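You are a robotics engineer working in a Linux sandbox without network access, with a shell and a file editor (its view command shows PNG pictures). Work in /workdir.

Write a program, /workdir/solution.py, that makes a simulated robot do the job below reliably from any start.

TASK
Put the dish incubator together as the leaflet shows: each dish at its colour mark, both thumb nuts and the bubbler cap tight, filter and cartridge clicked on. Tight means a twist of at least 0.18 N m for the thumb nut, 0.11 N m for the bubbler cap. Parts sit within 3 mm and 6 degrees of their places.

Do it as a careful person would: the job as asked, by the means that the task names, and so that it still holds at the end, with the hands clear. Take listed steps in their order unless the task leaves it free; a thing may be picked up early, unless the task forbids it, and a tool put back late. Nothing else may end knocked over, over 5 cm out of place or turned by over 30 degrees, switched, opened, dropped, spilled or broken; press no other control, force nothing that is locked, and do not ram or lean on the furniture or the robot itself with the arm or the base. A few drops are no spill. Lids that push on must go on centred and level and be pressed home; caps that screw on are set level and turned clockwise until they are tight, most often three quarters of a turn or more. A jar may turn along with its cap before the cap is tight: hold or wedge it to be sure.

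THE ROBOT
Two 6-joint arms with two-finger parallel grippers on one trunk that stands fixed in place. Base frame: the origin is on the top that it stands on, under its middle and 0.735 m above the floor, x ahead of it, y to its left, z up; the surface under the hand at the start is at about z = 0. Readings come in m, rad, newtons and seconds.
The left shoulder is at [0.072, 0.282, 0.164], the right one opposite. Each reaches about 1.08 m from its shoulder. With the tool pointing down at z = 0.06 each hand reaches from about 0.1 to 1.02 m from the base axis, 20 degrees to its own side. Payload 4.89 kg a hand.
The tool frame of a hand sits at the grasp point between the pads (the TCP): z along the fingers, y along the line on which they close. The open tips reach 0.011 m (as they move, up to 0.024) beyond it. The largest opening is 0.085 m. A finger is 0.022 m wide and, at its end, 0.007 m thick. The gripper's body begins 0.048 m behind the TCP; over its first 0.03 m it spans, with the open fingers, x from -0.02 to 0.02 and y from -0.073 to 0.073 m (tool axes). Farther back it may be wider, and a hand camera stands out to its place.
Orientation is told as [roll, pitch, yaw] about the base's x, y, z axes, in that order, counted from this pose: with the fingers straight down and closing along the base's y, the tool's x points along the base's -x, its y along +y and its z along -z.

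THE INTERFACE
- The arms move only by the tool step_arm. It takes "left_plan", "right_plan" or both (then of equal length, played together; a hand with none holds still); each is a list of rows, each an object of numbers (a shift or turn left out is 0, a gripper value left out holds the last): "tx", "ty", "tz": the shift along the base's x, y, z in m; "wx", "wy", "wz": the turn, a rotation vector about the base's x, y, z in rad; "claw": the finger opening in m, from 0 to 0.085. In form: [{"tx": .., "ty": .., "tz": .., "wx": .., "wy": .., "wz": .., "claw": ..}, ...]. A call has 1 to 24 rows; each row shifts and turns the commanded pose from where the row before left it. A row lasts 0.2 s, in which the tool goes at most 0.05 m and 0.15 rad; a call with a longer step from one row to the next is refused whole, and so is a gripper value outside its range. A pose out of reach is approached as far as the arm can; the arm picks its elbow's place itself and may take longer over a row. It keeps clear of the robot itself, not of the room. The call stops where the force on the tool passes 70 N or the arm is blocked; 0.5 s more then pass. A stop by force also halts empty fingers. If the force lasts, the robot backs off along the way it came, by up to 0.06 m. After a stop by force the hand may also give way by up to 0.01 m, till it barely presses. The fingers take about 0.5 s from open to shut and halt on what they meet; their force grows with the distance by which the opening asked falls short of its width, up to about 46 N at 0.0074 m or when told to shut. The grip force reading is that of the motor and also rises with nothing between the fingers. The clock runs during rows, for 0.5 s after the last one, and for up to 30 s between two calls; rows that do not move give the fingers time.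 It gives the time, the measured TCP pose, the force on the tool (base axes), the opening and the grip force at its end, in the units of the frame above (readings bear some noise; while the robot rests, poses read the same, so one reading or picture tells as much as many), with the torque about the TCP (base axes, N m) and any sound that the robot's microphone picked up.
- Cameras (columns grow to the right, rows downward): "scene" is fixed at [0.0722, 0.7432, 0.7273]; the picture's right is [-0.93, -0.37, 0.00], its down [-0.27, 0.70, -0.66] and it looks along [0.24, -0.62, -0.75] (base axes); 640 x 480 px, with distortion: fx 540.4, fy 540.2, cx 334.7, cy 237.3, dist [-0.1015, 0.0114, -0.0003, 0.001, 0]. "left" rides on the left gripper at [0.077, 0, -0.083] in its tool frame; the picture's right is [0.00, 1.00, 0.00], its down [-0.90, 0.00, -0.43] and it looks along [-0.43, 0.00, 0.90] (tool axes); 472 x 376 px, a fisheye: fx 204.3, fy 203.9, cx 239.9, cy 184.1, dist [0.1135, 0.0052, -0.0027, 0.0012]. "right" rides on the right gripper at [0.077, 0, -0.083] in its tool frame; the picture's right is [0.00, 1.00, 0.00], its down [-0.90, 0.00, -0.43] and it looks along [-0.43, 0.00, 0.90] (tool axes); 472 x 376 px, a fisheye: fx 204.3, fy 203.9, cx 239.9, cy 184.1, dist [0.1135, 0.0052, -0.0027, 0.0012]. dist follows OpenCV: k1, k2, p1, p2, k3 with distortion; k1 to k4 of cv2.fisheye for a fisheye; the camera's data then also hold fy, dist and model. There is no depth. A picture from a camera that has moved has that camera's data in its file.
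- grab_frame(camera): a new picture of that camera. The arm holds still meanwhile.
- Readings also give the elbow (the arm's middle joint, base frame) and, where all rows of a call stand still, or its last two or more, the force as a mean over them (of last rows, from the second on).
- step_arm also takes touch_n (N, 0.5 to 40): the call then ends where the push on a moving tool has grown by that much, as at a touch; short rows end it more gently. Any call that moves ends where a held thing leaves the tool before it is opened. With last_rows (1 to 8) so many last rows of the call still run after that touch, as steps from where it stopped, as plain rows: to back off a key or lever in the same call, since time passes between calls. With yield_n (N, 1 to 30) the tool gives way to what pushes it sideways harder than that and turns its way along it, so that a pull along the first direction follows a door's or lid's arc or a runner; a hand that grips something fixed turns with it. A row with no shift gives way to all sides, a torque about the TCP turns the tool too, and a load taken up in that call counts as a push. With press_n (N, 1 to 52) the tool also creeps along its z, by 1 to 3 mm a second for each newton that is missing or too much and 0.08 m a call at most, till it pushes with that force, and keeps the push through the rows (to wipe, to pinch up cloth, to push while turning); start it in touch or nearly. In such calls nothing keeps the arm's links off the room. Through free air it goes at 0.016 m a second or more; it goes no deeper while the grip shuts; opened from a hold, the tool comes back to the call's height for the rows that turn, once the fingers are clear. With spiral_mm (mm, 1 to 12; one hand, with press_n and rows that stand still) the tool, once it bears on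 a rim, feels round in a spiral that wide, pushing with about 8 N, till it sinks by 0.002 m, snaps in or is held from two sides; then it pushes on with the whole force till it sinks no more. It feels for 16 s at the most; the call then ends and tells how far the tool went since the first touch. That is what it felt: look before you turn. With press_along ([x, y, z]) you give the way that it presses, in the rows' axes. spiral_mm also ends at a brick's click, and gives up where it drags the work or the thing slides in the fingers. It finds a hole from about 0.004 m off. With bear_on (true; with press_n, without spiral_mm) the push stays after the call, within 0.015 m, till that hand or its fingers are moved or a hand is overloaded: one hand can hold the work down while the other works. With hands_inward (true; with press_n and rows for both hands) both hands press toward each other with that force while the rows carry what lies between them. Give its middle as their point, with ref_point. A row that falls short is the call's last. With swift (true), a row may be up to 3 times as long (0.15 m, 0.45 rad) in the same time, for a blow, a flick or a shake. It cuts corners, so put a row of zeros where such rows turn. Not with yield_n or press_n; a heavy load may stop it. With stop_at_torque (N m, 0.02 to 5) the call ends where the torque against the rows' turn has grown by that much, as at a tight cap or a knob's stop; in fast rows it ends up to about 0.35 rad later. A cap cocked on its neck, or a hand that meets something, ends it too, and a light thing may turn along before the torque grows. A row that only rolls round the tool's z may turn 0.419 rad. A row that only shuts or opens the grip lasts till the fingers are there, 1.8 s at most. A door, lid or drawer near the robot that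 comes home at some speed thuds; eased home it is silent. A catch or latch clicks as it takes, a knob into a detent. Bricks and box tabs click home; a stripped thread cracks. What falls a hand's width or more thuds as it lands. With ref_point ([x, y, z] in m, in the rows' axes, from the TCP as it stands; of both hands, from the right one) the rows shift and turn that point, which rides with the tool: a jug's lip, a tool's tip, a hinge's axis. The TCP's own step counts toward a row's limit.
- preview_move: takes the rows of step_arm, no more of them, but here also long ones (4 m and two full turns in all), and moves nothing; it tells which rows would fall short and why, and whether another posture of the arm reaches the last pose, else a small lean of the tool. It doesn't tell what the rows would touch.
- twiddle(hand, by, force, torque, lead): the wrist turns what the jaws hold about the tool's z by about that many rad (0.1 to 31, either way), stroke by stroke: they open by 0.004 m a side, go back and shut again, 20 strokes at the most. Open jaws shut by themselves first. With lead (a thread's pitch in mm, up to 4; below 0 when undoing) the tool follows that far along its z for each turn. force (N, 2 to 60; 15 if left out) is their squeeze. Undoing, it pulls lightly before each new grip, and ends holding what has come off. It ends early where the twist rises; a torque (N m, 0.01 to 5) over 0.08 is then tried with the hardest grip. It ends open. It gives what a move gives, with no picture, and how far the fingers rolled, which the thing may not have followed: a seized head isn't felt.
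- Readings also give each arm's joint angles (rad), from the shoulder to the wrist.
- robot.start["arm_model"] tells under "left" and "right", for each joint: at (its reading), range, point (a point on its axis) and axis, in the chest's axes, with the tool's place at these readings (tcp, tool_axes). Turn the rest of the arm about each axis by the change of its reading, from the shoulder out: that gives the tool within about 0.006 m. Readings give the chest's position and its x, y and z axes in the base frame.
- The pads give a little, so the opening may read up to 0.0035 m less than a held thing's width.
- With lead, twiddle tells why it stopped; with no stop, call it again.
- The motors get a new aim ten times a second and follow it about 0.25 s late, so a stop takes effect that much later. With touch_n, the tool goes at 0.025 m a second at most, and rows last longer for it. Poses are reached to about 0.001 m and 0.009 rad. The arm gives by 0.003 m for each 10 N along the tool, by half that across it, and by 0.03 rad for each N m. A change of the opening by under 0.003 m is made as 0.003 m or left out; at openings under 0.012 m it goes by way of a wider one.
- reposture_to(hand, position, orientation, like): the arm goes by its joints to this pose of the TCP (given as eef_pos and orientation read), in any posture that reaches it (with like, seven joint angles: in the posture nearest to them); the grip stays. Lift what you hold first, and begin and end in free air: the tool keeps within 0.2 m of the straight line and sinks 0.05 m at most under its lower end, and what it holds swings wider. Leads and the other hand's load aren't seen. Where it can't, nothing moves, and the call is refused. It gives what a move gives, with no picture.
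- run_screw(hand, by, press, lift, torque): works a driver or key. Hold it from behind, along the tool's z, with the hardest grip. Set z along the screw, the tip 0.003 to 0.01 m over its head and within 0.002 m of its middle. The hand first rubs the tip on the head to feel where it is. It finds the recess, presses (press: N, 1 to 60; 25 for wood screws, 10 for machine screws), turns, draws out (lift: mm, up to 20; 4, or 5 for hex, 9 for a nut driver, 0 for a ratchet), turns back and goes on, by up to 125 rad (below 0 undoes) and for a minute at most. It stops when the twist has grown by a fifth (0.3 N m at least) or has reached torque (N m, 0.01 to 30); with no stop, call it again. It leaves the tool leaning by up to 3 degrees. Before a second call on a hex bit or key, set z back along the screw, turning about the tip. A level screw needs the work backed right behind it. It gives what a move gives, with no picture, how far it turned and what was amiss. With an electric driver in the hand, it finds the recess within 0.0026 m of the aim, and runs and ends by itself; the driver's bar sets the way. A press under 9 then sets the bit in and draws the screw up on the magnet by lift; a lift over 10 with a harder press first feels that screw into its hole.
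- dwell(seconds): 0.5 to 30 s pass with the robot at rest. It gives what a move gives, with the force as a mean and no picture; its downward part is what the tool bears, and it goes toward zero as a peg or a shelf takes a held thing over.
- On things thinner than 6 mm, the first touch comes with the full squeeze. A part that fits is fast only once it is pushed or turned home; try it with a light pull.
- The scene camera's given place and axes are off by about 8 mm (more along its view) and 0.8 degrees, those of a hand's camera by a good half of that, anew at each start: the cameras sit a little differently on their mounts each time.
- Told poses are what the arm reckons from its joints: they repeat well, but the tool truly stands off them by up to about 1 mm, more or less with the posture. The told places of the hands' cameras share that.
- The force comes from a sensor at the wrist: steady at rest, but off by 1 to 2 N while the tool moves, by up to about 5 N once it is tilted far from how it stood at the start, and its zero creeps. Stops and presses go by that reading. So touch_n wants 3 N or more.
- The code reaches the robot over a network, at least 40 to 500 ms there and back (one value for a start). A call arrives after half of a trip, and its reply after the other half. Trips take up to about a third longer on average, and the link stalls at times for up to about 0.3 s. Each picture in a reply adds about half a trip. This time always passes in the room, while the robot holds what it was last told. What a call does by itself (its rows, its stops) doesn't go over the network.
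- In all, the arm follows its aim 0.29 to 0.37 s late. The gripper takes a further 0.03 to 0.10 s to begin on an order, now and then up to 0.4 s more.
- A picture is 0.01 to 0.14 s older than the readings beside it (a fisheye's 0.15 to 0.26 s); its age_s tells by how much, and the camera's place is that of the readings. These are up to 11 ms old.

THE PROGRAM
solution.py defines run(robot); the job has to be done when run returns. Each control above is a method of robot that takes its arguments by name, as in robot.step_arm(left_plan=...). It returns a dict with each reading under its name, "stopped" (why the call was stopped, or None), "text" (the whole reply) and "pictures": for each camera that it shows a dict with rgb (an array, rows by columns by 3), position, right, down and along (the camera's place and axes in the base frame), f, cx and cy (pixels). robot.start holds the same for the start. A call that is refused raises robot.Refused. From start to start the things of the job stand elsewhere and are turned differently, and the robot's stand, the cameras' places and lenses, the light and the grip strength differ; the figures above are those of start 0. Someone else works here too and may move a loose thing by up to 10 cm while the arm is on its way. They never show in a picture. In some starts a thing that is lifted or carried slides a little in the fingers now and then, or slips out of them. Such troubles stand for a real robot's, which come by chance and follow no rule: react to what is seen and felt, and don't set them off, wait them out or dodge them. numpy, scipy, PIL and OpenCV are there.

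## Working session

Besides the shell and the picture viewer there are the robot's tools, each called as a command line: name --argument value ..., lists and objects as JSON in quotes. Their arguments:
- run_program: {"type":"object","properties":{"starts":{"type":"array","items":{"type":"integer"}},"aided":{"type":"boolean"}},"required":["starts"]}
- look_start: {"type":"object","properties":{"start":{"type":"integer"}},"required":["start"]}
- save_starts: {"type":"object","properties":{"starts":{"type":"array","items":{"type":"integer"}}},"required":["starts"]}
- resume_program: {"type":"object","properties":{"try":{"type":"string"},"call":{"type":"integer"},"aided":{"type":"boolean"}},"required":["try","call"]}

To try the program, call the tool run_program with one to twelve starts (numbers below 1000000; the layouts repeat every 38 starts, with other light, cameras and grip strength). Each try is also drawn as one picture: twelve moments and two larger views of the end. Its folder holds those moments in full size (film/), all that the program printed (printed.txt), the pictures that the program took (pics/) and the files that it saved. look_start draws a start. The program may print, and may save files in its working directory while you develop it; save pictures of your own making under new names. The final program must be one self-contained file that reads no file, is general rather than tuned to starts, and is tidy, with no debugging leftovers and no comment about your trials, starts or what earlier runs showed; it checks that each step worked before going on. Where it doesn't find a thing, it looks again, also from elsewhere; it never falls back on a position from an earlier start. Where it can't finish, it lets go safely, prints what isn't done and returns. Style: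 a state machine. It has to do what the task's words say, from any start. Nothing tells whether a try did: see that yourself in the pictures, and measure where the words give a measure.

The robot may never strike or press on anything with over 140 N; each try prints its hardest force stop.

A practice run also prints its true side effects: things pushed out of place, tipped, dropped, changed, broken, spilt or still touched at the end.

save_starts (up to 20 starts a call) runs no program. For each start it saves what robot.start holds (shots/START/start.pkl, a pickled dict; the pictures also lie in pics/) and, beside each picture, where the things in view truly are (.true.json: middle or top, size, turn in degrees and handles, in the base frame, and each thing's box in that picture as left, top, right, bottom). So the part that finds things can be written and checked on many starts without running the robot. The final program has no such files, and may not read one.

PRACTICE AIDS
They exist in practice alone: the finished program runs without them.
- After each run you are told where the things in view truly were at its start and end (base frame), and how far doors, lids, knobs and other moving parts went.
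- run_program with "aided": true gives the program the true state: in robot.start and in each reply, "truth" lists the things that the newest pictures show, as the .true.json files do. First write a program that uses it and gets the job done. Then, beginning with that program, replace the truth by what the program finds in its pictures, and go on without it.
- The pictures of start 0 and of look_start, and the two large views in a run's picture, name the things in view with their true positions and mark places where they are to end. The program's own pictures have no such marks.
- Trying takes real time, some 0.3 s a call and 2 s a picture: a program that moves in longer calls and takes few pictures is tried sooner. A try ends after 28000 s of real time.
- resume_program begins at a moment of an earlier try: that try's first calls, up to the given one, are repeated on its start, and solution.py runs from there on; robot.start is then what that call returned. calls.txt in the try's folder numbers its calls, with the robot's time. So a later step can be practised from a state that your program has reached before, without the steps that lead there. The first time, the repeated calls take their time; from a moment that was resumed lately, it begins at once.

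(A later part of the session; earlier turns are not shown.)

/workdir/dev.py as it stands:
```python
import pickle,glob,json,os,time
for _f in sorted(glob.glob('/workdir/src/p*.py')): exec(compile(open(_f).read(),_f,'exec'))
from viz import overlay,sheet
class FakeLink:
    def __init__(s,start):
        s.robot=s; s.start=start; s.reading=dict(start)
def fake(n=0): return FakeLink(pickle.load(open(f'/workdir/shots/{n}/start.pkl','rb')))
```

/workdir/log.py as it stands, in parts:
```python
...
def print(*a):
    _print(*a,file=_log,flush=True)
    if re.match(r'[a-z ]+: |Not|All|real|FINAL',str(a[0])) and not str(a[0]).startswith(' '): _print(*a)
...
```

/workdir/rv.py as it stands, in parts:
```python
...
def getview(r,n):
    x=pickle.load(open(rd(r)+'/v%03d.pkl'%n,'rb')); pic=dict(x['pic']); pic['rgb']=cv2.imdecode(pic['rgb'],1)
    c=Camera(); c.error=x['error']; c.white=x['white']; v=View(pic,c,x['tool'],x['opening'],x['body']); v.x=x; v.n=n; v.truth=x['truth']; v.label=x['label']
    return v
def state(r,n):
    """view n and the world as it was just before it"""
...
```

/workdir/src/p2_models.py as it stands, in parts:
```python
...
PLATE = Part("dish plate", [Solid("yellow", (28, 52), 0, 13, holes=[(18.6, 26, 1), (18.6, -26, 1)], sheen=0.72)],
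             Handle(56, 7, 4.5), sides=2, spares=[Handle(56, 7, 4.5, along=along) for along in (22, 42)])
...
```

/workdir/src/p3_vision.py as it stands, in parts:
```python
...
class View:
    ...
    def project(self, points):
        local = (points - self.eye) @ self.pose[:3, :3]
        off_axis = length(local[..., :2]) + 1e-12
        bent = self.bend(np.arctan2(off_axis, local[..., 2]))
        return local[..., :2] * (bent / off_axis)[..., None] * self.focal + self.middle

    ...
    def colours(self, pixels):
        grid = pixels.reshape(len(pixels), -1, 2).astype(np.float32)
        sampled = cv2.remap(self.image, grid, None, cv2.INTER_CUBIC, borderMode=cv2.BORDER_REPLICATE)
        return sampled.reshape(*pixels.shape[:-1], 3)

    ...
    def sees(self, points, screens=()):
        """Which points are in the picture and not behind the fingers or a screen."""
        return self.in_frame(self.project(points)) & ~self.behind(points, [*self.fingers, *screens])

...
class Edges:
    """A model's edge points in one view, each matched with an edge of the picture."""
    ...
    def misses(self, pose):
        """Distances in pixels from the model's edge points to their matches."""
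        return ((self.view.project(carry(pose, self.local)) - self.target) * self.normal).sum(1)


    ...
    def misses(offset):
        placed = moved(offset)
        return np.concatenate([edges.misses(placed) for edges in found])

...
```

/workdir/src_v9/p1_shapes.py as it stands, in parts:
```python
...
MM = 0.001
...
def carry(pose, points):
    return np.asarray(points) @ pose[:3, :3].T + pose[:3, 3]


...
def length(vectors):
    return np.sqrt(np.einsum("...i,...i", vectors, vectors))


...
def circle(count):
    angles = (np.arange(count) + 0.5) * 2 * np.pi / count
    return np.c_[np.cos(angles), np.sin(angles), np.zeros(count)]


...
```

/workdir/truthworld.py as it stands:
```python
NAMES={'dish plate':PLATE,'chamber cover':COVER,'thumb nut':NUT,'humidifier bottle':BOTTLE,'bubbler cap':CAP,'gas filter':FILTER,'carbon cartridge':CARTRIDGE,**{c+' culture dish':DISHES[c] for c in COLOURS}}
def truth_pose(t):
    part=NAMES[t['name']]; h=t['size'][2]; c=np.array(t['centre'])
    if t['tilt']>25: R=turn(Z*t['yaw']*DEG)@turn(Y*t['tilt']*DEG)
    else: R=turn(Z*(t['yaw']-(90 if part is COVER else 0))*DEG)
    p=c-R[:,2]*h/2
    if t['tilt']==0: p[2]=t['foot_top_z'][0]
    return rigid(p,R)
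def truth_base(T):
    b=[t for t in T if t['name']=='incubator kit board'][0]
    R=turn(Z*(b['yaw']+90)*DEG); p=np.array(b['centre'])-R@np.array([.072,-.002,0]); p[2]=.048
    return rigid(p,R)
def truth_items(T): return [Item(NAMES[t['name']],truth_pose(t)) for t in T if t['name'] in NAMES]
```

run_program --starts '[219,207,208,209,210,211,212,213,214,215,216,217]' --aided true

```text
start 219: the program ran to its end; ended at 1487 s after 522 calls; force stops 0; side effects: none; picture: runs/048_start219/film.png
truly, at the start (base frame, m): dish plate middle [0.268, 0.182, 0.015], turned 96.0 degrees; dish plate middle [0.194, 0.345, 0.015], turned -29.0 degrees; blue culture dish middle [0.188, -0.262, 0.015], turned -89.0 degrees; red culture dish middle [0.252, -0.196, 0.015], turned -89.0 degrees; green culture dish middle [0.253, -0.261, 0.015], turned -89.0 degrees; yellow culture dish middle [0.187, -0.197, 0.015], turned -89.0 degrees; chamber cover middle [0.396, 0.323, 0.037], turned 78.0 degrees; humidifier bottle middle [0.386, 0.143, 0.042], turned -155.0 degrees; thumb nut middle [0.201, -0.331, 0.016], turned 18.0 degrees; thumb nut middle [0.253, -0.368, 0.015], turned -9.0 degrees; bubbler cap middle [0.372, -0.353, 0.025], turned 133.0 degrees; gas filter middle [0.321, -0.261, 0.024], turned -89.0 degrees; carbon cartridge middle [0.401, -0.227, 0.021], turned 128.0 degrees; incubator leaflet middle [0.56, -0.003, 0.133], turned -89.0 degrees; incubator kit board middle [0.29, -0.006, 0.023], turned -89.0 degrees
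truly, at the end (base frame, m): dish plate middle [0.216, 0.089, 0.055], turned 91.0 degrees; dish plate middle [0.219, 0.004, 0.055], turned 91.0 degrees; blue culture dish middle [0.243, 0.09, 0.064], turned -4.0 degrees; red culture dish middle [0.245, 0.004, 0.064], turned -96.0 degrees; green culture dish middle [0.19, 0.09, 0.064], turned -66.0 degrees; yellow culture dish middle [0.193, 0.005, 0.064], turned 168.0 degrees; chamber cover middle [0.218, 0.047, 0.077], turned -89.0 degrees; humidifier bottle middle [0.25, -0.096, 0.082], turned 91.0 degrees; thumb nut middle [0.173, 0.045, 0.093], turned -22.0 degrees; thumb nut middle [0.261, 0.046, 0.093], turned -67.0 degrees; bubbler cap middle [0.25, -0.096, 0.099], turned -123.0 degrees; gas filter middle [0.25, -0.096, 0.137], turned -18.0 degrees; carbon cartridge middle [0.18, -0.104, 0.078], turned 122.0 degrees
All done.
real 3649 s, calls 522, pictures 69

start 207: the program ran to its end; ended at 1234 s after 455 calls; force stops 0; side effects: none; picture: runs/048_start207/film.png
truly, at the start (base frame, m): dish plate middle [0.175, 0.071, 0.015], turned 112.0 degrees; dish plate middle [0.145, 0.241, 0.015], turned 29.0 degrees; blue culture dish middle [0.291, -0.359, 0.015], turned -77.0 degrees; red culture dish middle [0.368, -0.281, 0.015], turned 72.0 degrees; green culture dish middle [0.354, -0.344, 0.015], turned -77.0 degrees; yellow culture dish middle [0.276, -0.296, 0.015], turned -77.0 degrees; chamber cover middle [0.345, 0.173, 0.037], turned -77.0 degrees; humidifier bottle middle [0.398, 0.045, 0.042], turned 72.0 degrees; thumb nut middle [0.299, -0.451, 0.015], turned -151.0 degrees; thumb nut middle [0.349, -0.413, 0.015], turned -113.0 degrees; bubbler cap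 middle [0.436, -0.425, 0.025], turned 161.0 degrees; gas filter middle [0.42, -0.328, 0.024], turned -77.0 degrees; carbon cartridge middle [0.533, -0.314, 0.021], turned -55.0 degrees; incubator leaflet middle [0.597, -0.025, 0.133], turned -77.0 degrees; incubator kit board middle [0.335, -0.087, 0.023], turned -77.0 degrees; incubator base middle [0.264, -0.103, 0.055], turned -77.0 degrees
truly, at the end (base frame, m): dish plate middle [0.242, -0.012, 0.055], turned 104.0 degrees; dish plate middle [0.263, -0.095, 0.055], turned -76.0 degrees; blue culture dish middle [0.267, -0.006, 0.064], turned -118.0 degrees; red culture dish middle [0.289, -0.089, 0.064], turned 177.0 degrees; green culture dish middle [0.215, -0.019, 0.064], turned 1.0 degrees; yellow culture dish middle [0.237, -0.102, 0.064], turned -24.0 degrees; chamber cover middle [0.252, -0.053, 0.077], turned -76.0 degrees; humidifier bottle middle [0.315, -0.185, 0.082], turned 14.0 degrees; thumb nut middle [0.209, -0.063, 0.093], turned -179.0 degrees; thumb nut middle [0.295, -0.043, 0.093], turned -87.0 degrees; bubbler cap middle [0.315, -0.185, 0.099], turned 101.0 degrees; gas filter middle [0.315, -0.185, 0.137], turned -49.0 degrees; carbon cartridge middle [0.248, -0.208, 0.077], turned 171.0 degrees
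cartridge: the right hand did not get where it was sent: stopped in row 6 (right hand): the held thing left the tool; the commanded pose is now the measured one
All done.
real 3161 s, calls 455, pictures 69

start 208: the program ran to its end; ended at 1159 s after 421 calls; force stops 0; side effects: none; picture: runs/048_start208/film.png
truly, at the start (base frame, m): dish plate middle [0.27, 0.119, 0.015], turned -85.0 degrees; dish plate middle [0.189, 0.257, 0.015], turned 54.0 degrees; blue culture dish middle [0.254, -0.341, 0.015], turned -88.0 degrees; red culture dish middle [0.317, -0.26, 0.015], turned 16.0 degrees; green culture dish middle [0.319, -0.339, 0.015], turned -88.0 degrees; yellow culture dish middle [0.236, -0.263, 0.015], turned -8.0 degrees; chamber cover middle [0.413, 0.169, 0.037], turned -88.0 degrees; humidifier bottle middle [0.481, -0.217, 0.042], turned -172.0 degrees; thumb nut middle [0.305, -0.46, 0.015], turned 47.0 degrees; thumb nut middle [0.372, -0.392, 0.015], turned 160.0 degrees; bubbler cap middle [0.456, -0.358, 0.025], turned 135.0 degrees; gas filter middle [0.387, -0.337, 0.024], turned -88.0 degrees; carbon cartridge middle [0.428, -0.292, 0.021], turned 95.0 degrees; incubator leaflet middle [0.621, -0.075, 0.133], turned -88.0 degrees; incubator kit board middle [0.351, -0.083, 0.023], turned -88.0 degrees; incubator base middle [0.279, -0.085, 0.055], turned -88.0 degrees
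truly, at the end (base frame, m): dish plate middle [0.275, 0.01, 0.055], turned -87.0 degrees; dish plate middle [0.278, -0.076, 0.055], turned -87.0 degrees; blue culture dish middle [0.301, 0.01, 0.064], turned -109.0 degrees; red culture dish middle [0.304, -0.075, 0.064], turned -40.0 degrees; green culture dish middle [0.248, 0.008, 0.064], turned -34.0 degrees; yellow culture dish middle [0.252, -0.078, 0.064], turned 56.0 degrees; chamber cover middle [0.278, -0.034, 0.077], turned -88.0 degrees; humidifier bottle middle [0.313, -0.174, 0.082], turned -178.0 degrees; thumb nut middle [0.321, -0.032, 0.093], turned 125.0 degrees; thumb nut middle [0.233, -0.035, 0.093], turned 149.0 degrees; bubbler cap middle [0.313, -0.174, 0.099], turned -6.0 degrees; gas filter middle [0.313, -0.174, 0.137], turned -98.0 degrees; carbon cartridge middle [0.243, -0.185, 0.077], turned 141.0 degrees
All done.
real 2974 s, calls 421, pictures 64

start 209: the program ran to its end; ended at 1359 s after 460 calls; force stops 0; side effects: none; picture: runs/048_start209/film.png
truly, at the start (base frame, m): dish plate middle [0.432, 0.224, 0.015], turned -9.0 degrees; dish plate middle [0.294, 0.46, 0.015], turned 95.0 degrees; blue culture dish middle [0.199, -0.197, 0.015], turned 64.0 degrees; red culture dish middle [0.314, -0.104, 0.015], turned 99.0 degrees; green culture dish middle [0.306, -0.207, 0.015], turned 83.0 degrees; yellow culture dish middle [0.211, -0.087, 0.015], turned -92.0 degrees; chamber cover middle [0.466, 0.423, 0.037], turned -143.0 degrees; humidifier bottle middle [0.455, 0.117, 0.042], turned -144.0 degrees; thumb nut middle [0.206, -0.27, 0.015], turned -140.0 degrees; thumb nut middle [0.288, -0.267, 0.015], turned -150.0 degrees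; bubbler cap middle [0.426, -0.249, 0.025], turned -166.0 degrees; gas filter middle [0.342, -0.157, 0.024], turned -92.0 degrees; carbon cartridge middle [0.391, -0.189, 0.021], turned -161.0 degrees; incubator leaflet middle [0.593, 0.088, 0.133], turned -92.0 degrees; incubator kit board middle [0.324, 0.099, 0.023], turned -92.0 degrees; incubator base middle [0.252, 0.101, 0.055], turned -92.0 degrees
truly, at the end (base frame, m): dish plate middle [0.252, 0.11, 0.055], turned -92.0 degrees; dish plate middle [0.254, 0.196, 0.055], turned 88.0 degrees; blue culture dish middle [0.28, 0.196, 0.064], turned 98.0 degrees; red culture dish middle [0.279, 0.108, 0.064], turned 77.0 degrees; green culture dish middle [0.229, 0.197, 0.064], turned 86.0 degrees; yellow culture dish middle [0.227, 0.11, 0.064], turned -47.0 degrees; chamber cover middle [0.254, 0.153, 0.077], turned 89.0 degrees; humidifier bottle middle [0.279, 0.011, 0.082], turned 178.0 degrees; thumb nut middle [0.297, 0.152, 0.093], turned -119.0 degrees; thumb nut middle [0.209, 0.155, 0.093], turned -114.0 degrees; bubbler cap middle [0.279, 0.011, 0.099], turned -37.0 degrees; gas filter middle [0.279, 0.011, 0.137], turned -34.0 degrees; carbon cartridge middle [0.208, 0.005, 0.077], turned 97.0 degrees
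All done.
real 3434 s, calls 460, pictures 66

start 210: the program ran to its end; ended at 1227 s after 458 calls; force stops 0; side effects: none; picture: runs/048_start210/film.png
truly, at the start (base frame, m): dish plate middle [0.304, 0.23, 0.015], turned -93.0 degrees; dish plate middle [0.259, 0.365, 0.015], turned -115.0 degrees; blue culture dish middle [0.212, -0.23, 0.015], turned 76.0 degrees; red culture dish middle [0.342, -0.17, 0.015], turned 48.0 degrees; green culture dish middle [0.341, -0.286, 0.015], turned -39.0 degrees; yellow culture dish middle [0.251, -0.163, 0.015], turned 129.0 degrees; chamber cover middle [0.512, 0.322, 0.037], turned 25.0 degrees; humidifier bottle middle [0.424, -0.095, 0.042], turned -26.0 degrees; thumb nut middle [0.197, -0.306, 0.015], turned -62.0 degrees; thumb nut middle [0.292, -0.336, 0.015], turned 96.0 degrees; bubbler cap middle [0.365, -0.352, 0.025], turned -161.0 degrees; gas filter middle [0.407, -0.227, 0.024], turned -146.0 degrees; carbon cartridge middle [0.468, -0.211, 0.021], turned 133.0 degrees; incubator leaflet middle [0.627, -0.008, 0.133], turned -96.0 degrees; incubator kit board middle [0.359, 0.018, 0.023], turned -96.0 degrees; incubator base middle [0.287, 0.025, 0.055], turned -96.0 degrees
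truly, at the end (base frame, m): dish plate middle [0.296, 0.12, 0.055], turned -95.0 degrees; dish plate middle [0.288, 0.035, 0.055], turned -96.0 degrees; blue culture dish middle [0.321, 0.117, 0.064], turned 115.0 degrees; red culture dish middle [0.315, 0.032, 0.064], turned 21.0 degrees; green culture dish middle [0.27, 0.122, 0.064], turned 32.0 degrees; yellow culture dish middle [0.261, 0.037, 0.064], turned 34.0 degrees; chamber cover middle [0.292, 0.078, 0.077], turned -96.0 degrees; humidifier bottle middle [0.309, -0.066, 0.082], turned -6.0 degrees; thumb nut middle [0.336, 0.073, 0.093], turned 12.0 degrees; thumb nut middle [0.248, 0.082, 0.093], turned 142.0 degrees; bubbler cap middle [0.309, -0.066, 0.099], turned -37.0 degrees; gas filter middle [0.309, -0.066, 0.137], turned -115.0 degrees; carbon cartridge middle [0.238, -0.068, 0.077], turned 112.0 degrees
thumb nut: the fingers did not close on it
All done.
real 3149 s, calls 458, pictures 67

start 211: the program ran to its end; ended at 1167 s after 445 calls; force stops 0; side effects: none; picture: runs/048_start211/film.png
truly, at the start (base frame, m): dish plate middle [0.16, 0.146, 0.013], turned 97.0 degrees; dish plate middle [0.176, 0.276, 0.015], turned 172.0 degrees; blue culture dish middle [0.268, -0.286, 0.015], turned -84.0 degrees; red culture dish middle [0.327, -0.206, 0.015], turned 152.0 degrees; green culture dish middle [0.333, -0.279, 0.015], turned -84.0 degrees; yellow culture dish middle [0.238, -0.217, 0.015], turned -160.0 degrees; chamber cover middle [0.387, 0.235, 0.037], turned -84.0 degrees; humidifier bottle middle [0.424, 0.06, 0.042], turned 53.0 degrees; thumb nut middle [0.291, -0.399, 0.015], turned 28.0 degrees; thumb nut middle [0.381, -0.373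, 0.015], turned 109.0 degrees; bubbler cap middle [0.513, -0.307, 0.025], turned -70.0 degrees; gas filter middle [0.39, -0.253, 0.024], turned 163.0 degrees; carbon cartridge middle [0.483, -0.221, 0.021], turned -158.0 degrees; incubator leaflet middle [0.613, 0.009, 0.133], turned -84.0 degrees; incubator kit board middle [0.345, -0.021, 0.023], turned -84.0 degrees; incubator base middle [0.273, -0.029, 0.055], turned -84.0 degrees
truly, at the end (base frame, m): dish plate middle [0.271, -0.019, 0.055], turned 97.0 degrees; dish plate middle [0.262, 0.066, 0.055], turned -84.0 degrees; blue culture dish middle [0.288, 0.069, 0.064], turned 27.0 degrees; red culture dish middle [0.296, -0.016, 0.064], turned 116.0 degrees; green culture dish middle [0.237, 0.064, 0.064], turned -50.0 degrees; yellow culture dish middle [0.244, -0.022, 0.064], turned 102.0 degrees; chamber cover middle [0.268, 0.022, 0.077], turned -83.0 degrees; humidifier bottle middle [0.314, -0.114, 0.082], turned 7.0 degrees; thumb nut middle [0.31, 0.028, 0.093], turned 57.0 degrees; thumb nut middle [0.223, 0.018, 0.093], turned 148.0 degrees; bubbler cap middle [0.314, -0.114, 0.099], turned -126.0 degrees; gas filter middle [0.314, -0.114, 0.137], turned -111.0 degrees; carbon cartridge middle [0.245, -0.131, 0.077], turned 165.0 degrees
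red dish: the right hand met something on its way down
All done.
real 3059 s, calls 445, pictures 66

start 212: the program ran to its end; ended at 1116 s after 412 calls; force stops 0; side effects: none; picture: runs/048_start212/film.png
truly, at the start (base frame, m): dish plate middle [0.399, -0.031, 0.015], turned -77.0 degrees; dish plate middle [0.394, 0.164, 0.015], turned 27.0 degrees; blue culture dish middle [0.276, -0.292, 0.015], turned -77.0 degrees; red culture dish middle [0.325, -0.214, 0.015], turned -77.0 degrees; green culture dish middle [0.339, -0.277, 0.015], turned -77.0 degrees; yellow culture dish middle [0.236, -0.224, 0.015], turned -110.0 degrees; chamber cover middle [0.351, 0.324, 0.037], turned 44.0 degrees; humidifier bottle middle [0.4, -0.337, 0.042], turned 22.0 degrees; thumb nut middle [0.307, -0.34, 0.015], turned -48.0 degrees; thumb nut middle [0.354, -0.342, 0.015], turned -77.0 degrees; bubbler cap middle [0.525, -0.324, 0.025], turned 16.0 degrees; gas filter middle [0.405, -0.262, 0.024], turned -77.0 degrees; carbon cartridge middle [0.492, -0.211, 0.021], turned -38.0 degrees; incubator leaflet middle [0.585, 0.04, 0.133], turned -77.0 degrees; incubator kit board middle [0.322, -0.02, 0.023], turned -77.0 degrees; incubator base middle [0.252, -0.036, 0.055], turned -77.0 degrees
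truly, at the end (base frame, m): dish plate middle [0.23, 0.056, 0.055], turned -77.0 degrees; dish plate middle [0.248, -0.027, 0.055], turned 103.0 degrees; blue culture dish middle [0.256, 0.062, 0.064], turned 37.0 degrees; red culture dish middle [0.273, -0.021, 0.064], turned -125.0 degrees; green culture dish middle [0.204, 0.051, 0.064], turned 0.0 degrees; yellow culture dish middle [0.224, -0.033, 0.064], turned 140.0 degrees; chamber cover middle [0.24, 0.014, 0.077], turned -77.0 degrees; humidifier bottle middle [0.302, -0.117, 0.082], turned 13.0 degrees; thumb nut middle [0.282, 0.025, 0.093], turned -50.0 degrees; thumb nut middle [0.197, 0.005, 0.093], turned -67.0 degrees; bubbler cap middle [0.302, -0.117, 0.099], turned -112.0 degrees; gas filter middle [0.302, -0.117, 0.137], turned -55.0 degrees; carbon cartridge middle [0.234, -0.14, 0.077], turned 135.0 degrees
All done.
real 2899 s, calls 412, pictures 64

start 213: the program ran to its end; ended at 1172 s after 445 calls; force stops 0; side effects: none; picture: runs/048_start213/film.png
truly, at the start (base frame, m): dish plate middle [0.398, -0.031, 0.015], turned -9.0 degrees; dish plate middle [0.242, 0.368, 0.015], turned 129.0 degrees; blue culture dish middle [0.212, -0.21, 0.015], turned -91.0 degrees; red culture dish middle [0.278, -0.146, 0.015], turned -91.0 degrees; green culture dish middle [0.299, -0.242, 0.015], turned 81.0 degrees; yellow culture dish middle [0.213, -0.145, 0.015], turned -91.0 degrees; chamber cover middle [0.395, 0.292, 0.037], turned -91.0 degrees; humidifier bottle middle [0.414, 0.148, 0.042], turned 150.0 degrees; thumb nut middle [0.186, -0.268, 0.015], turned -31.0 degrees; thumb nut middle [0.302, -0.294, 0.015], turned 160.0 degrees; bubbler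 cap middle [0.427, -0.265, 0.025], turned -148.0 degrees; gas filter middle [0.363, -0.227, 0.024], turned 4.0 degrees; carbon cartridge middle [0.417, -0.213, 0.037], turned -91.0 degrees; incubator leaflet middle [0.59, 0.039, 0.133], turned -91.0 degrees; incubator kit board middle [0.321, 0.043, 0.023], turned -91.0 degrees; incubator base middle [0.249, 0.045, 0.055], turned -91.0 degrees
truly, at the end (base frame, m): dish plate middle [0.249, 0.053, 0.055], turned -90.0 degrees; dish plate middle [0.25, 0.139, 0.055], turned 89.0 degrees; blue culture dish middle [0.276, 0.138, 0.064], turned -47.0 degrees; red culture dish middle [0.274, 0.053, 0.064], turned -90.0 degrees; green culture dish middle [0.225, 0.139, 0.064], turned 56.0 degrees; yellow culture dish middle [0.222, 0.053, 0.064], turned 168.0 degrees; chamber cover middle [0.25, 0.096, 0.077], turned 90.0 degrees; humidifier bottle middle [0.278, -0.045, 0.082], turned 89.0 degrees; thumb nut middle [0.293, 0.096, 0.093], turned 110.0 degrees; thumb nut middle [0.205, 0.097, 0.093], turned -154.0 degrees; bubbler cap middle [0.278, -0.045, 0.099], turned -106.0 degrees; gas filter middle [0.278, -0.045, 0.137], turned 85.0 degrees; carbon cartridge middle [0.208, -0.053, 0.077], turned -60.0 degrees
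bottle: it lies otherwise than it seemed
All done.
real 3227 s, calls 445, pictures 66

start 214: the program ran to its end; ended at 1135 s after 418 calls; force stops 0; side effects: none; picture: runs/048_start214/film.png
truly, at the start (base frame, m): dish plate middle [0.226, 0.23, 0.015], turned -88.0 degrees; dish plate middle [0.203, 0.376, 0.015], turned 63.0 degrees; blue culture dish middle [0.286, -0.22, 0.015], turned -83.0 degrees; red culture dish middle [0.383, -0.139, 0.015], turned -50.0 degrees; green culture dish middle [0.351, -0.213, 0.015], turned -83.0 degrees; yellow culture dish middle [0.273, -0.148, 0.015], turned 53.0 degrees; chamber cover middle [0.431, 0.361, 0.037], turned 175.0 degrees; humidifier bottle middle [0.419, 0.052, 0.042], turned -14.0 degrees; thumb nut middle [0.318, -0.313, 0.015], turned 32.0 degrees; thumb nut middle [0.396, -0.296, 0.015], turned 108.0 degrees; bubbler cap middle [0.51, -0.306, 0.025], turned 6.0 degrees; gas filter middle [0.436, -0.213, 0.024], turned 138.0 degrees; carbon cartridge middle [0.528, -0.151, 0.021], turned 88.0 degrees; incubator leaflet middle [0.63, 0.075, 0.133], turned -83.0 degrees; incubator kit board middle [0.362, 0.045, 0.023], turned -83.0 degrees; incubator base middle [0.29, 0.037, 0.055], turned -83.0 degrees
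truly, at the end (base frame, m): dish plate middle [0.278, 0.13, 0.055], turned -83.0 degrees; dish plate middle [0.289, 0.046, 0.055], turned -83.0 degrees; blue culture dish middle [0.303, 0.133, 0.064], turned -28.0 degrees; red culture dish middle [0.316, 0.05, 0.064], turned -80.0 degrees; green culture dish middle [0.252, 0.127, 0.064], turned -51.0 degrees; yellow culture dish middle [0.264, 0.043, 0.064], turned -56.0 degrees; chamber cover middle [0.283, 0.087, 0.077], turned 97.0 degrees; humidifier bottle middle [0.331, -0.049, 0.082], turned 8.0 degrees; thumb nut middle [0.327, 0.093, 0.093], turned 71.0 degrees; thumb nut middle [0.24, 0.083, 0.093], turned 126.0 degrees; bubbler cap middle [0.331, -0.049, 0.099], turned 124.0 degrees; gas filter middle [0.331, -0.049, 0.137], turned -154.0 degrees; carbon cartridge middle [0.262, -0.066, 0.077], turned -74.0 degrees
All done.
real 2930 s, calls 418, pictures 64

start 215: the program ran to its end; ended at 1199 s after 439 calls; force stops 0; side effects: none; picture: runs/048_start215/film.png
truly, at the start (base frame, m): dish plate middle [0.409, -0.078, 0.015], turned -128.0 degrees; dish plate middle [0.198, 0.217, 0.015], turned -139.0 degrees; blue culture dish middle [0.203, -0.255, 0.015], turned -93.0 degrees; red culture dish middle [0.271, -0.193, 0.015], turned -93.0 degrees; green culture dish middle [0.268, -0.258, 0.015], turned -93.0 degrees; yellow culture dish middle [0.206, -0.19, 0.015], turned -93.0 degrees; chamber cover middle [0.465, 0.308, 0.037], turned -26.0 degrees; humidifier bottle middle [0.451, -0.19, 0.042], turned 11.0 degrees; thumb nut middle [0.271, -0.375, 0.015], turned -170.0 degrees; bubbler cap middle [0.338, -0.307, 0.025], turned 84.0 degrees; gas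 filter middle [0.345, -0.237, 0.024], turned -133.0 degrees; carbon cartridge middle [0.454, -0.256, 0.021], turned 110.0 degrees; incubator leaflet middle [0.59, -0.018, 0.133], turned -93.0 degrees; incubator kit board middle [0.32, -0.005, 0.023], turned -93.0 degrees
truly, at the end (base frame, m): dish plate middle [0.249, 0.007, 0.055], turned -92.0 degrees; dish plate middle [0.253, 0.094, 0.055], turned 87.0 degrees; blue culture dish middle [0.279, 0.092, 0.064], turned -71.0 degrees; red culture dish middle [0.275, 0.006, 0.064], turned -96.0 degrees; green culture dish middle [0.227, 0.096, 0.064], turned -63.0 degrees; yellow culture dish middle [0.223, 0.009, 0.064], turned 166.0 degrees; chamber cover middle [0.25, 0.05, 0.077], turned -93.0 degrees; humidifier bottle middle [0.274, -0.092, 0.082], turned -4.0 degrees; thumb nut middle [0.294, 0.048, 0.093], turned 112.0 degrees; thumb nut middle [0.207, 0.052, 0.093], turned -156.0 degrees; bubbler cap middle [0.274, -0.092, 0.099], turned 130.0 degrees; gas filter middle [0.274, -0.092, 0.137], turned -168.0 degrees; carbon cartridge middle [0.204, -0.097, 0.077], turned 176.0 degrees
dish plate: it is no longer where it was seen
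All done.
real 3014 s, calls 439, pictures 66

start 216: the program ran to its end; ended at 1553 s after 539 calls; force stops 0; side effects: none; picture: runs/048_start216/film.png
truly, at the start (base frame, m): dish plate middle [0.224, 0.242, 0.015], turned -6.0 degrees; dish plate middle [0.275, 0.372, 0.015], turned -178.0 degrees; blue culture dish middle [0.213, -0.226, 0.015], turned -95.0 degrees; red culture dish middle [0.288, -0.183, 0.015], turned -96.0 degrees; green culture dish middle [0.231, -0.29, 0.015], turned -3.0 degrees; yellow culture dish middle [0.223, -0.176, 0.015], turned -96.0 degrees; chamber cover middle [0.47, 0.338, 0.037], turned -108.0 degrees; humidifier bottle middle [0.392, -0.005, 0.042], turned -174.0 degrees; thumb nut middle [0.182, -0.347, 0.015], turned -62.0 degrees; thumb nut middle [0.3, -0.338, 0.015], turned -63.0 degrees; bubbler cap middle [0.387, -0.374, 0.025], turned 143.0 degrees; gas filter middle [0.358, -0.228, 0.024], turned -109.0 degrees; carbon cartridge middle [0.392, -0.289, 0.021], turned -72.0 degrees; incubator leaflet middle [0.616, -0.029, 0.133], turned -96.0 degrees; incubator kit board middle [0.348, 0.001, 0.023], turned -96.0 degrees; incubator base middle [0.277, 0.009, 0.055], turned -96.0 degrees
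truly, at the end (base frame, m): dish plate middle [0.288, 0.103, 0.055], turned -96.0 degrees; dish plate middle [0.277, 0.017, 0.055], turned 84.0 degrees; blue culture dish middle [0.314, 0.1, 0.064], turned -37.0 degrees; red culture dish middle [0.303, 0.014, 0.064], turned -65.0 degrees; green culture dish middle [0.263, 0.106, 0.064], turned 4.0 degrees; yellow culture dish middle [0.251, 0.021, 0.064], turned 154.0 degrees; chamber cover middle [0.283, 0.06, 0.077], turned 84.0 degrees; humidifier bottle middle [0.298, -0.083, 0.082], turned 173.0 degrees; thumb nut middle [0.326, 0.056, 0.093], turned -18.0 degrees; thumb nut middle [0.239, 0.065, 0.093], turned -22.0 degrees; bubbler cap middle [0.298, -0.083, 0.099], turned -5.0 degrees; gas filter middle [0.298, -0.083, 0.137], turned -156.0 degrees; carbon cartridge middle [0.226, -0.084, 0.077], turned -122.0 degrees
blue dish: the left hand did not get where it was sent: stopped in row 8 (left hand): the held thing left the tool; the commanded pose is now the measured one
red dish: the fingers did not close on it
All done.
real 3769 s, calls 539, pictures 76

start 217: the program ran to its end; ended at 1270 s after 685 calls; force stops 0; side effects: none; picture: runs/048_start217/film.png
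truly, at the start (base frame, m): dish plate middle [0.416, 0.117, 0.015], turned -3.0 degrees; dish plate middle [0.221, 0.381, 0.015], turned 105.0 degrees; blue culture dish middle [0.261, -0.274, 0.015], turned 36.0 degrees; red culture dish middle [0.334, -0.157, 0.015], turned -83.0 degrees; green culture dish middle [0.343, -0.221, 0.015], turned -83.0 degrees; yellow culture dish middle [0.27, -0.165, 0.015], turned -83.0 degrees; chamber cover middle [0.419, 0.374, 0.037], turned 56.0 degrees; humidifier bottle middle [0.493, 0.001, 0.042], turned -82.0 degrees; thumb nut middle [0.305, -0.328, 0.015], turned 18.0 degrees; thumb nut middle [0.382, -0.297, 0.015], turned 137.0 degrees; bubbler cap middle [0.435, -0.298, 0.025], turned 167.0 degrees; gas filter middle [0.401, -0.224, 0.024], turned -54.0 degrees; carbon cartridge middle [0.439, -0.168, 0.021], turned -77.0 degrees; incubator leaflet middle [0.617, 0.071, 0.133], turned -83.0 degrees; incubator kit board middle [0.35, 0.037, 0.023], turned -83.0 degrees
truly, at the end (base frame, m): dish plate middle [0.278, 0.037, 0.055], turned 97.0 degrees; dish plate middle [0.267, 0.122, 0.055], turned -83.0 degrees; blue culture dish middle [0.293, 0.123, 0.068], turned 52.0 degrees; red culture dish middle [0.334, -0.157, 0.015], turned -83.0 degrees; green culture dish middle [0.343, -0.221, 0.015], turned -83.0 degrees; yellow culture dish middle [0.27, -0.165, 0.015], turned -83.0 degrees; chamber cover middle [0.419, 0.374, 0.037], turned 56.0 degrees; humidifier bottle middle [0.493, 0.001, 0.042], turned -82.0 degrees; thumb nut middle [0.305, -0.328, 0.015], turned 18.0 degrees; thumb nut middle [0.382, -0.297, 0.015], turned 137.0 degrees; bubbler cap middle [0.432, -0.315, 0.025], turned -102.0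 degrees; gas filter middle [0.401, -0.224, 0.024], turned -54.0 degrees; carbon cartridge middle [0.436, -0.169, 0.021], turned -164.0 degrees
dish plate: the right hand did not get where it was sent: stopped in row 11 (right hand): the held thing left the tool; the commanded pose is now the measured one
blue dish: it does not go in
blue dish: it does not go in
blue dish: it does not go in
blue dish: it does not go in
blue dish: the right hand did not get where it was sent: stopped in row 19 (right hand): the held thing left the tool; the commanded pose is now the measured one
blue dish: it does not go in
blue dish: it does not go in
Not done: blue dish, red dish, green dish, yellow dish, cover, thumb nut, thumb nut, bottle, bubbler cap, gas filter, cartridge
real 2775 s, calls 685, pictures 52
```

```bash
cd /workdir && cut -c1-190 runs/048_start217/log.txt | head -90
```

```text
survey   None        c31 v0 t50 r161 cpu25.6 missing [] {'blue': (69, 93), 'red': (69, 7), 'green': (-69, 93), 'yellow': (-69, 7)} cam [array([-3.8, -0.6,  1.1]), array([-1.6, -1.2, -6.2])]
inspect  dish plate  c37 v10 t84 r199 cpu0.4 
plan     dish plate  c41 v11 t90 r206 cpu0.3 right lean 15/15 gap 7.6/7.7 aside False
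approach dish plate  c46 v11 t100 r218 cpu0.3 err[ 0.2  0.1 -0.5] tilt 0/0 yaw 0
grip     dish plate  c49 v12 t107 r229 cpu0.0 w 56.0
     . step_arm ['stopped in row 11 (right hand): the held thing left the tool'] z 144.2
     follow miss [-0.5  0.5 42.6] at [266.5 122.2 144.2] 7.69718526060197 t: 110.2 ; left_eef_pos: [0.3298, 0.2201, 0.6203] ; left_orientation: [-0.003, 0.002, -0.002] ; left_contact_force: 
deliver  dish plate  c51 v12 t110 r240 cpu0.1 hold err[-150.5    5.2  111.1] tilt 0/0 yaw 11 base[-0.5 -0.7]
dish plate: the right hand did not get where it was sent: stopped in row 11 (right hand): the held thing left the tool; the commanded pose is now the measured one
recover  dish plate  c52 v12 t112 r243 cpu0.0 
seek     dish plate  c57 v12 t121 r258 cpu2.5 
inspect  dish plate  c60 v13 t127 r271 cpu2.8 
plan     dish plate  c62 v14 t127 r277 cpu0.2 left lean 0/0 gap 8.0/8.1 aside False
approach dish plate  c66 v14 t136 r291 cpu4.3 err[-0.5 -0.9 -0.5] tilt 0/180 yaw 0
grip     dish plate  c69 v15 t147 r304 cpu0.0 w 56.0
deliver  dish plate  c72 v15 t150 r315 cpu0.2 hold err[-0.8 -0.5  0.9] tilt 0/179 yaw 0 base[-1.1 -0.8]
     feel True [ 0.2 -0.1  0.9] F [ 0.9  0.2 -0.5]
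seat     dish plate  c77 v16 t162 r336 cpu0.0 
     settle dish plate m 0.49 d[ 0.8 -0.2  0. ] a0.5 err[ 0.2 -0.7 -0.5] tilt 0/180 yaw 0 base[-1.  -0.8]
check    dish plate  c78 v16 t162 r338 cpu0.1 
inspect  dish plate  c82 v17 t167 r349 cpu2.9 
plan     dish plate  c84 v18 t167 r354 cpu0.3 left lean 0/0 gap 8.0/6.2 aside False
approach dish plate  c88 v18 t177 r368 cpu4.7 err[-0.   0.5 -0.5] tilt 0/0 yaw 0
grip     dish plate  c91 v19 t188 r384 cpu0.0 w 56.0
deliver  dish plate  c94 v19 t193 r397 cpu0.4 hold err[-0.1 -0.5  0.2] tilt 0/1 yaw 0 base[-0.5 -0.9]
     feel True [0.7 0.1 3.7] F [ 0.5  0.2 -0.6]
seat     dish plate  c99 v20 t204 r420 cpu0.0 
     settle dish plate m 0.56 d[ 0.6 -0.1 -0. ] a0.2 err[ 0.3 -0.8 -0.5] tilt 0/0 yaw -0 base[-0.6 -0.8]
check    dish plate  c100 v20 t204 r421 cpu0.1 
inspect  blue dish   c106 v21 t216 r441 cpu4.1 
plan     blue dish   c108 v22 t216 r448 cpu1.2 right lean 0/0 gap 9.8/5.8 aside False
approach blue dish   c112 v22 t227 r456 cpu0.2 err[-1.3 -0.  -0. ] tilt 0/0 yaw 0
grip     blue dish   c115 v23 t234 r465 cpu0.0 w 36.4
     settle dish plate m 0.44 d[-0.3 -0.4 -0. ] a0.2 err[-0.3 -1.2 -0.5] tilt 0/180 yaw 0 base[-0.5 -0.9]
deliver  blue dish   c119 v23 t241 r483 cpu0.4 hold err[-0.3 -0.9  0.8] tilt 0/1 yaw 0 base[-0.5 -0.9]
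     feel True [0.  0.2 4.4] F [ 0.2 -0.4  0. ]
     feel True [1.1 1.2 4.4] F [ 0.2 -0.6  0.5]
     feel True [-0.4  2.1  4.6] F [-0.5 -0.1  0.8]
     feel True [-0.7  0.4  4.6] F [ 0.2 -0.7  0.2]
     feel True [-1.4 -1.4  4.4] F [-0.8 -0.4  0.9]
     feel True [-0.1 -1.6  4.4] F [-0.4 -0.1  0.5]
     feel True [ 1.6 -0.9  4.2] F [ 0.  -0.2  0.9]
     feel True [0.4 1.  4.4] F [-0.5 -0.6  0.9]
     feel True [-0.2 -0.5  4.4] F [-0.4 -0.8  0.9]
     feel True [2.9 1.5 4.4] F [-1.1 -0.1  0.5]
     feel True [1.  3.  4.1] F [ 0.  -0.9  0.6]
     feel True [-1.6  3.2  4.5] F [-0.2 -0.9  1.1]
     feel True [-2.7 -0.2  4.1] F [ 0.4 -0.6  0.7]
     feel True [-2.6 -2.4  4.2] F [-0.6 -0.6  1.2]
     feel True [ 1.4 -2.6  4.2] F [-0.4 -1.   0.5]
     feel True [ 2.8 -1.5  4.2] F [-0.7 -0.9  1.1]
     feel True [0.4 1.  4.1] F [-0.6 -0.5  1.1]
     feel True [-0.9 -0.1  4.2] F [ 0.2 -0.3  1.4]
     feel True [ 0.  -1.2  4.2] F [ 0.3 -0.3  1.1]
seat     blue dish   c177 v24 t341 r717 cpu0.2 
blue dish: it does not go in
recover  blue dish   c179 v24 t341 r720 cpu0.4 
put_aside blue dish   c184 v24 t356 r747 cpu0.1 
inspect  blue dish   c188 v24 t361 r756 cpu0.6 
plan     blue dish   c190 v25 t361 r760 cpu1.2 right lean 0/0 gap 9.8/5.8 aside False
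     settle dish plate m 0.45 d[-0.2 -0.2 -0. ] a1.0 err[ 0.1 -0.7 -0.5] tilt 0/180 yaw 0 base[-0.8 -0.4]
review   blue dish   c196 v25 t375 r775 cpu0.2 
inspect  blue dish   c201 v26 t384 r789 cpu0.8 
plan     blue dish   c203 v27 t384 r793 cpu1.1 right lean 0/0 gap 9.8/5.8 aside False
approach blue dish   c207 v27 t392 r802 cpu0.8 err[-0.1  0.  -0. ] tilt 0/0 yaw 0
grip     blue dish   c210 v28 t400 r812 cpu0.0 w 36.7
     settle dish plate m 0.48 d[ 0.3  0.  -0. ] a0.7 err[ 0.  -0.9 -0.5] tilt 0/180 yaw 0 base[-0.4 -0.6]
deliver  blue dish   c213 v28 t404 r822 cpu0.2 hold err[-0.4 -1.4  0.1] tilt 0/0 yaw 0 base[-0.4 -0.6]
     feel True [0.2 0.6 3.9] F [ 0.3 -0.7  1. ]
     feel True [1.7 0.4 3.9] F [-0.1  0.   0.9]
     feel True [-0.5  1.5  4. ] F [ 0.2 -0.2  0.3]
     feel True [-0.8  0.8  3.7] F [-0.2 -0.3  0.8]
     feel True [-1.1 -0.3  3.9] F [-0.3 -0.4  1.6]
     feel True [-0.8 -1.1  3.8] F [-0.5  0.3  0.8]
     feel True [ 1.2 -0.5  3.9] F [-0.2 -0.2  1.2]
     feel True [0.5 0.4 3.9] F [-0.8 -0.5  1.1]
     feel True [ 0.  -0.8  3.8] F [-0.2  0.1  1.1]
     feel True [2.5 1.4 3.6] F [-0.2 -0.2  0.2]
     feel True [0.9 3.3 3.8] F [-0.4 -0.3  1.4]
     feel True [-1.9  2.1  3.8] F [ 0.  -0.9  0.6]
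     feel True [-3.3  0.3  3.8] F [0. 0. 1.]
     feel True [-1.4 -2.3  3.7] F [ 0.2 -0.2  1. ]
     feel True [ 0.7 -2.4  3.7] F [-0.2  0.1  1.9]
     feel True [ 2.8 -1.4  3.7] F [-0.3 -0.6  1. ]
     feel True [0.2 0.4 3.8] F [0.2 0.1 1.2]
     feel True [-0.5  0.2  3.8] F [-0.2  0.   0.2]
     feel True [ 0.7 -0.3  3.8] F [-0.4 -1.   0.8]
seat     blue dish   c271 v29 t506 r1085 cpu0.2 
blue dish: it does not go in
recover  blue dish   c273 v29 t506 r1088 cpu0.6 
```

```bash
cd /workdir && grep -B6 -A8 'met something' runs/048_start211/log.txt | cut -c1-200
```

```text
check    blue dish   c113 v21 t208 r455 cpu0.1 
inspect  red dish    c117 v22 t214 r464 cpu1.1 
plan     red dish    c119 v23 t214 r469 cpu1.2 right lean 0/0 gap 9.8/5.8 aside False
approach red dish    c123 v23 t222 r477 cpu0.2 err[-0.1  0.3 -0. ] tilt 0/0 yaw 0
     lower stop [-0.3  0.4  3.4] [ 0.1 -0.3  1.6] [ 5. -3.  1.]
grip     red dish    c125 v24 t227 r485 cpu0.0 w 57.3
red dish: the right hand met something on its way down
recover  red dish    c126 v24 t228 r487 cpu0.0 
inspect  red dish    c130 v24 t232 r493 cpu0.5 
plan     red dish    c132 v25 t232 r497 cpu1.1 right lean 0/0 gap 5.9/5.8 aside False
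approach red dish    c136 v25 t238 r504 cpu0.9 err[ 0.2  0.5 -0. ] tilt 0/0 yaw 0
grip     red dish    c139 v26 t246 r516 cpu0.0 w 36.5
     settle dish plate m 0.49 d[ 0.4  0.  -0. ] a0.2 err[-0.1 -0.2 -0.5] tilt 0/0 yaw 1 base[0.2 0.3]
deliver  red dish    c142 v26 t249 r526 cpu0.2 hold err[1.  0.1 3.9] tilt 0/0 yaw 0 base[0.2 0.3]
     feel True [0.3 0.4 3.8] F [ 0.2 -0.4  0.6]
```

```bash
cd /workdir && export OMP_NUM_THREADS=1 && cat > t93.py <<'E'
from rv import *
import sys
from multiprocessing import Pool
def ringscore(v,pose,screens):
    best=[]
    for y in (-26,26):
        rad=np.arange(12,25,.5)*MM; c=circle(36)
        pts=carry(pose,(c[:,None]*rad[None,:,None]+(0,y*MM,13*MM)))
        ok=v.sees(pts.reshape(-1,3)+.001*Z,screens).reshape(36,-1).all(1)
        sh=v.colours(v.project(pts))[...,:2].mean(-1); sh=(sh+np.roll(sh,1,0)+np.roll(sh,-1,0))/3
        dip=(np.minimum(sh[:,:-8],sh[:,8:])-sh[:,4:-4]).max(1)/sh.mean(1)
        best.append(np.percentile(dip[ok],75) if ok.sum()>18 else np.nan)
    return best
def one(f):
    r,n='/workdir/'+os.path.dirname(f),int(f[-7:-4]); v=getview(r,n)
    if v.x['part']!='dish plate' or v.label not in('inspect','approach','check'): return []
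    try: x=getview(r,n+1).x
    except Exception: return []
    v,w,e=state(r,n)
    P=[i[1] for i in x['items'] if i[0]=='dish plate']
    if not P: return []
    p=min(P,key=lambda p:length((p[:3,3]-(v.tool[:3,3]+v.eye)/2)[:2]))
    T=[t for t in v.truth if t['name']=='dish plate' and length(carry(p,.007*Z)-t['centre'])<.004]
    if not T: return []
    S=PLATE.solids[0]; E=Edges([S],p,v,1.5); hole=np.abs(length(np.c_[E.local[:,0],np.abs(E.local[:,1])-.026])-.0186)<1e-5
    m=(E.weight*np.exp(-.5*(E.misses(p)/.8)**2))
    g=np.array(list(itertools.product(np.arange(-60,60,.6)*MM,np.arange(-36,36,.6)*MM,[.013])))[:,[1,0,2]]
    im=np.clip(200*np.maximum(v.colours(v.project(carry(p,g)).reshape(200,120,2)),0)[...,::-1],0,255).astype(np.uint8)
    return [(f[5:],v.label,T[0]['tilt'],m[hole].mean(),m[~hole].mean(),np.nanmean(ringscore(v,p,[])),im)]
F=sorted(glob.glob('runs/03[248]*/v0[012]*.pkl')+glob.glob('runs/04[3678]*/v0[012]*.pkl'))
R=sum(Pool(2).map(one,F,8),[]); print(len(R)); R.sort(key=lambda r:r[5])
for r in R[:24]: print(r[:3],'%.3f %.3f %.3f'%r[3:6])
print(np.percentile([r[5]*100 for r in R],[5,25,50,90]),np.percentile([r[3]*100 for r in R],[1,5,25,50,90]))
cv2.imwrite('view/a.png',np.vstack([np.hstack([r[6] for r in R[k:k+12]]) for k in (0,12,100)]))
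E
python3 t93.py
```

```text
462
('032_start129/v014.pkl', 'inspect', 0) 0.450 0.732 0.115
('032_start116/v010.pkl', 'inspect', 0) 0.372 0.717 0.123
('032_start129/v010.pkl', 'inspect', 0) 0.350 0.783 0.139
('032_start116/v014.pkl', 'inspect', 0) 0.346 0.748 0.150
('032_start116/v013.pkl', 'check', 0) 0.446 0.486 0.170
('032_start120/v017.pkl', 'inspect', 0) 0.445 0.795 0.179
('032_start125/v014.pkl', 'inspect', 0) 0.478 0.737 0.190
('032_start130/v014.pkl', 'inspect', 0) 0.382 0.704 0.192
('032_start143/v026.pkl', 'inspect', 0) 0.514 0.798 0.201
('032_start130/v010.pkl', 'inspect', 0) 0.389 0.824 0.201
('032_start143/v023.pkl', 'inspect', 0) 0.526 0.790 0.206
('032_start143/v014.pkl', 'inspect', 0) 0.493 0.702 0.213
('032_start122/v013.pkl', 'inspect', 0) 0.447 0.800 0.220
('032_start122/v010.pkl', 'inspect', 0) 0.491 0.783 0.226
('032_start108/v024.pkl', 'inspect', 0) 0.337 0.659 0.232
('032_start108/v020.pkl', 'inspect', 11) 0.373 0.636 0.242
('032_start149/v014.pkl', 'inspect', 0) 0.442 0.722 0.243
('032_start122/v017.pkl', 'inspect', 0) 0.436 0.751 0.246
('032_start143/v017.pkl', 'inspect', 0) 0.366 0.733 0.254
('032_start83/v009.pkl', 'inspect', 0) 0.308 0.659 0.259
('032_start143/v010.pkl', 'inspect', 0) 0.410 0.827 0.260
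('032_start125/v010.pkl', 'inspect', 0) 0.365 0.752 0.266
('032_start124/v014.pkl', 'inspect', 0) 0.435 0.784 0.267
('032_start120/v010.pkl', 'inspect', 0) 0.460 0.749 0.272
[nan nan nan nan] [nan nan nan nan nan]/workdir/t93.py:29: RuntimeWarning: Mean of empty slice.
  return [(f[5:],v.label,T[0]['tilt'],m[hole].mean(),m[~hole].mean(),np.nanmean(ringscore(v,p,[])),im)]
numpy/_core/_methods.py:144: RuntimeWarning: invalid value encountered in scalar divide
  ret = ret.dtype.type(ret / rcount)
/workdir/t93.py:29: RuntimeWarning: Mean of empty slice
  return [(f[5:],v.label,T[0]['tilt'],m[hole].mean(),m[~hole].mean(),np.nanmean(ringscore(v,p,[])),im)]
/workdir/t93.py:29: RuntimeWarning: Mean of empty slice.
  return [(f[5:],v.label,T[0]['tilt'],m[hole].mean(),m[~hole].mean(),np.nanmean(ringscore(v,p,[])),im)]
numpy/_core/_methods.py:144: RuntimeWarning: invalid value encountered in scalar divide
  ret = ret.dtype.type(ret / rcount)
/workdir/t93.py:29: RuntimeWarning: Mean of empty slice
  return [(f[5:],v.label,T[0]['tilt'],m[hole].mean(),m[~hole].mean(),np.nanmean(ringscore(v,p,[])),im)]
/workdir/t93.py:11: RuntimeWarning: invalid value encountered in divide
  dip=(np.minimum(sh[:,:-8],sh[:,8:])-sh[:,4:-4]).max(1)/sh.mean(1)
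/workdir/t93.py:11: RuntimeWarning: invalid value encountered in divide
  dip=(np.minimum(sh[:,:-8],sh[:,8:])-sh[:,4:-4]).max(1)/sh.mean(1)
```

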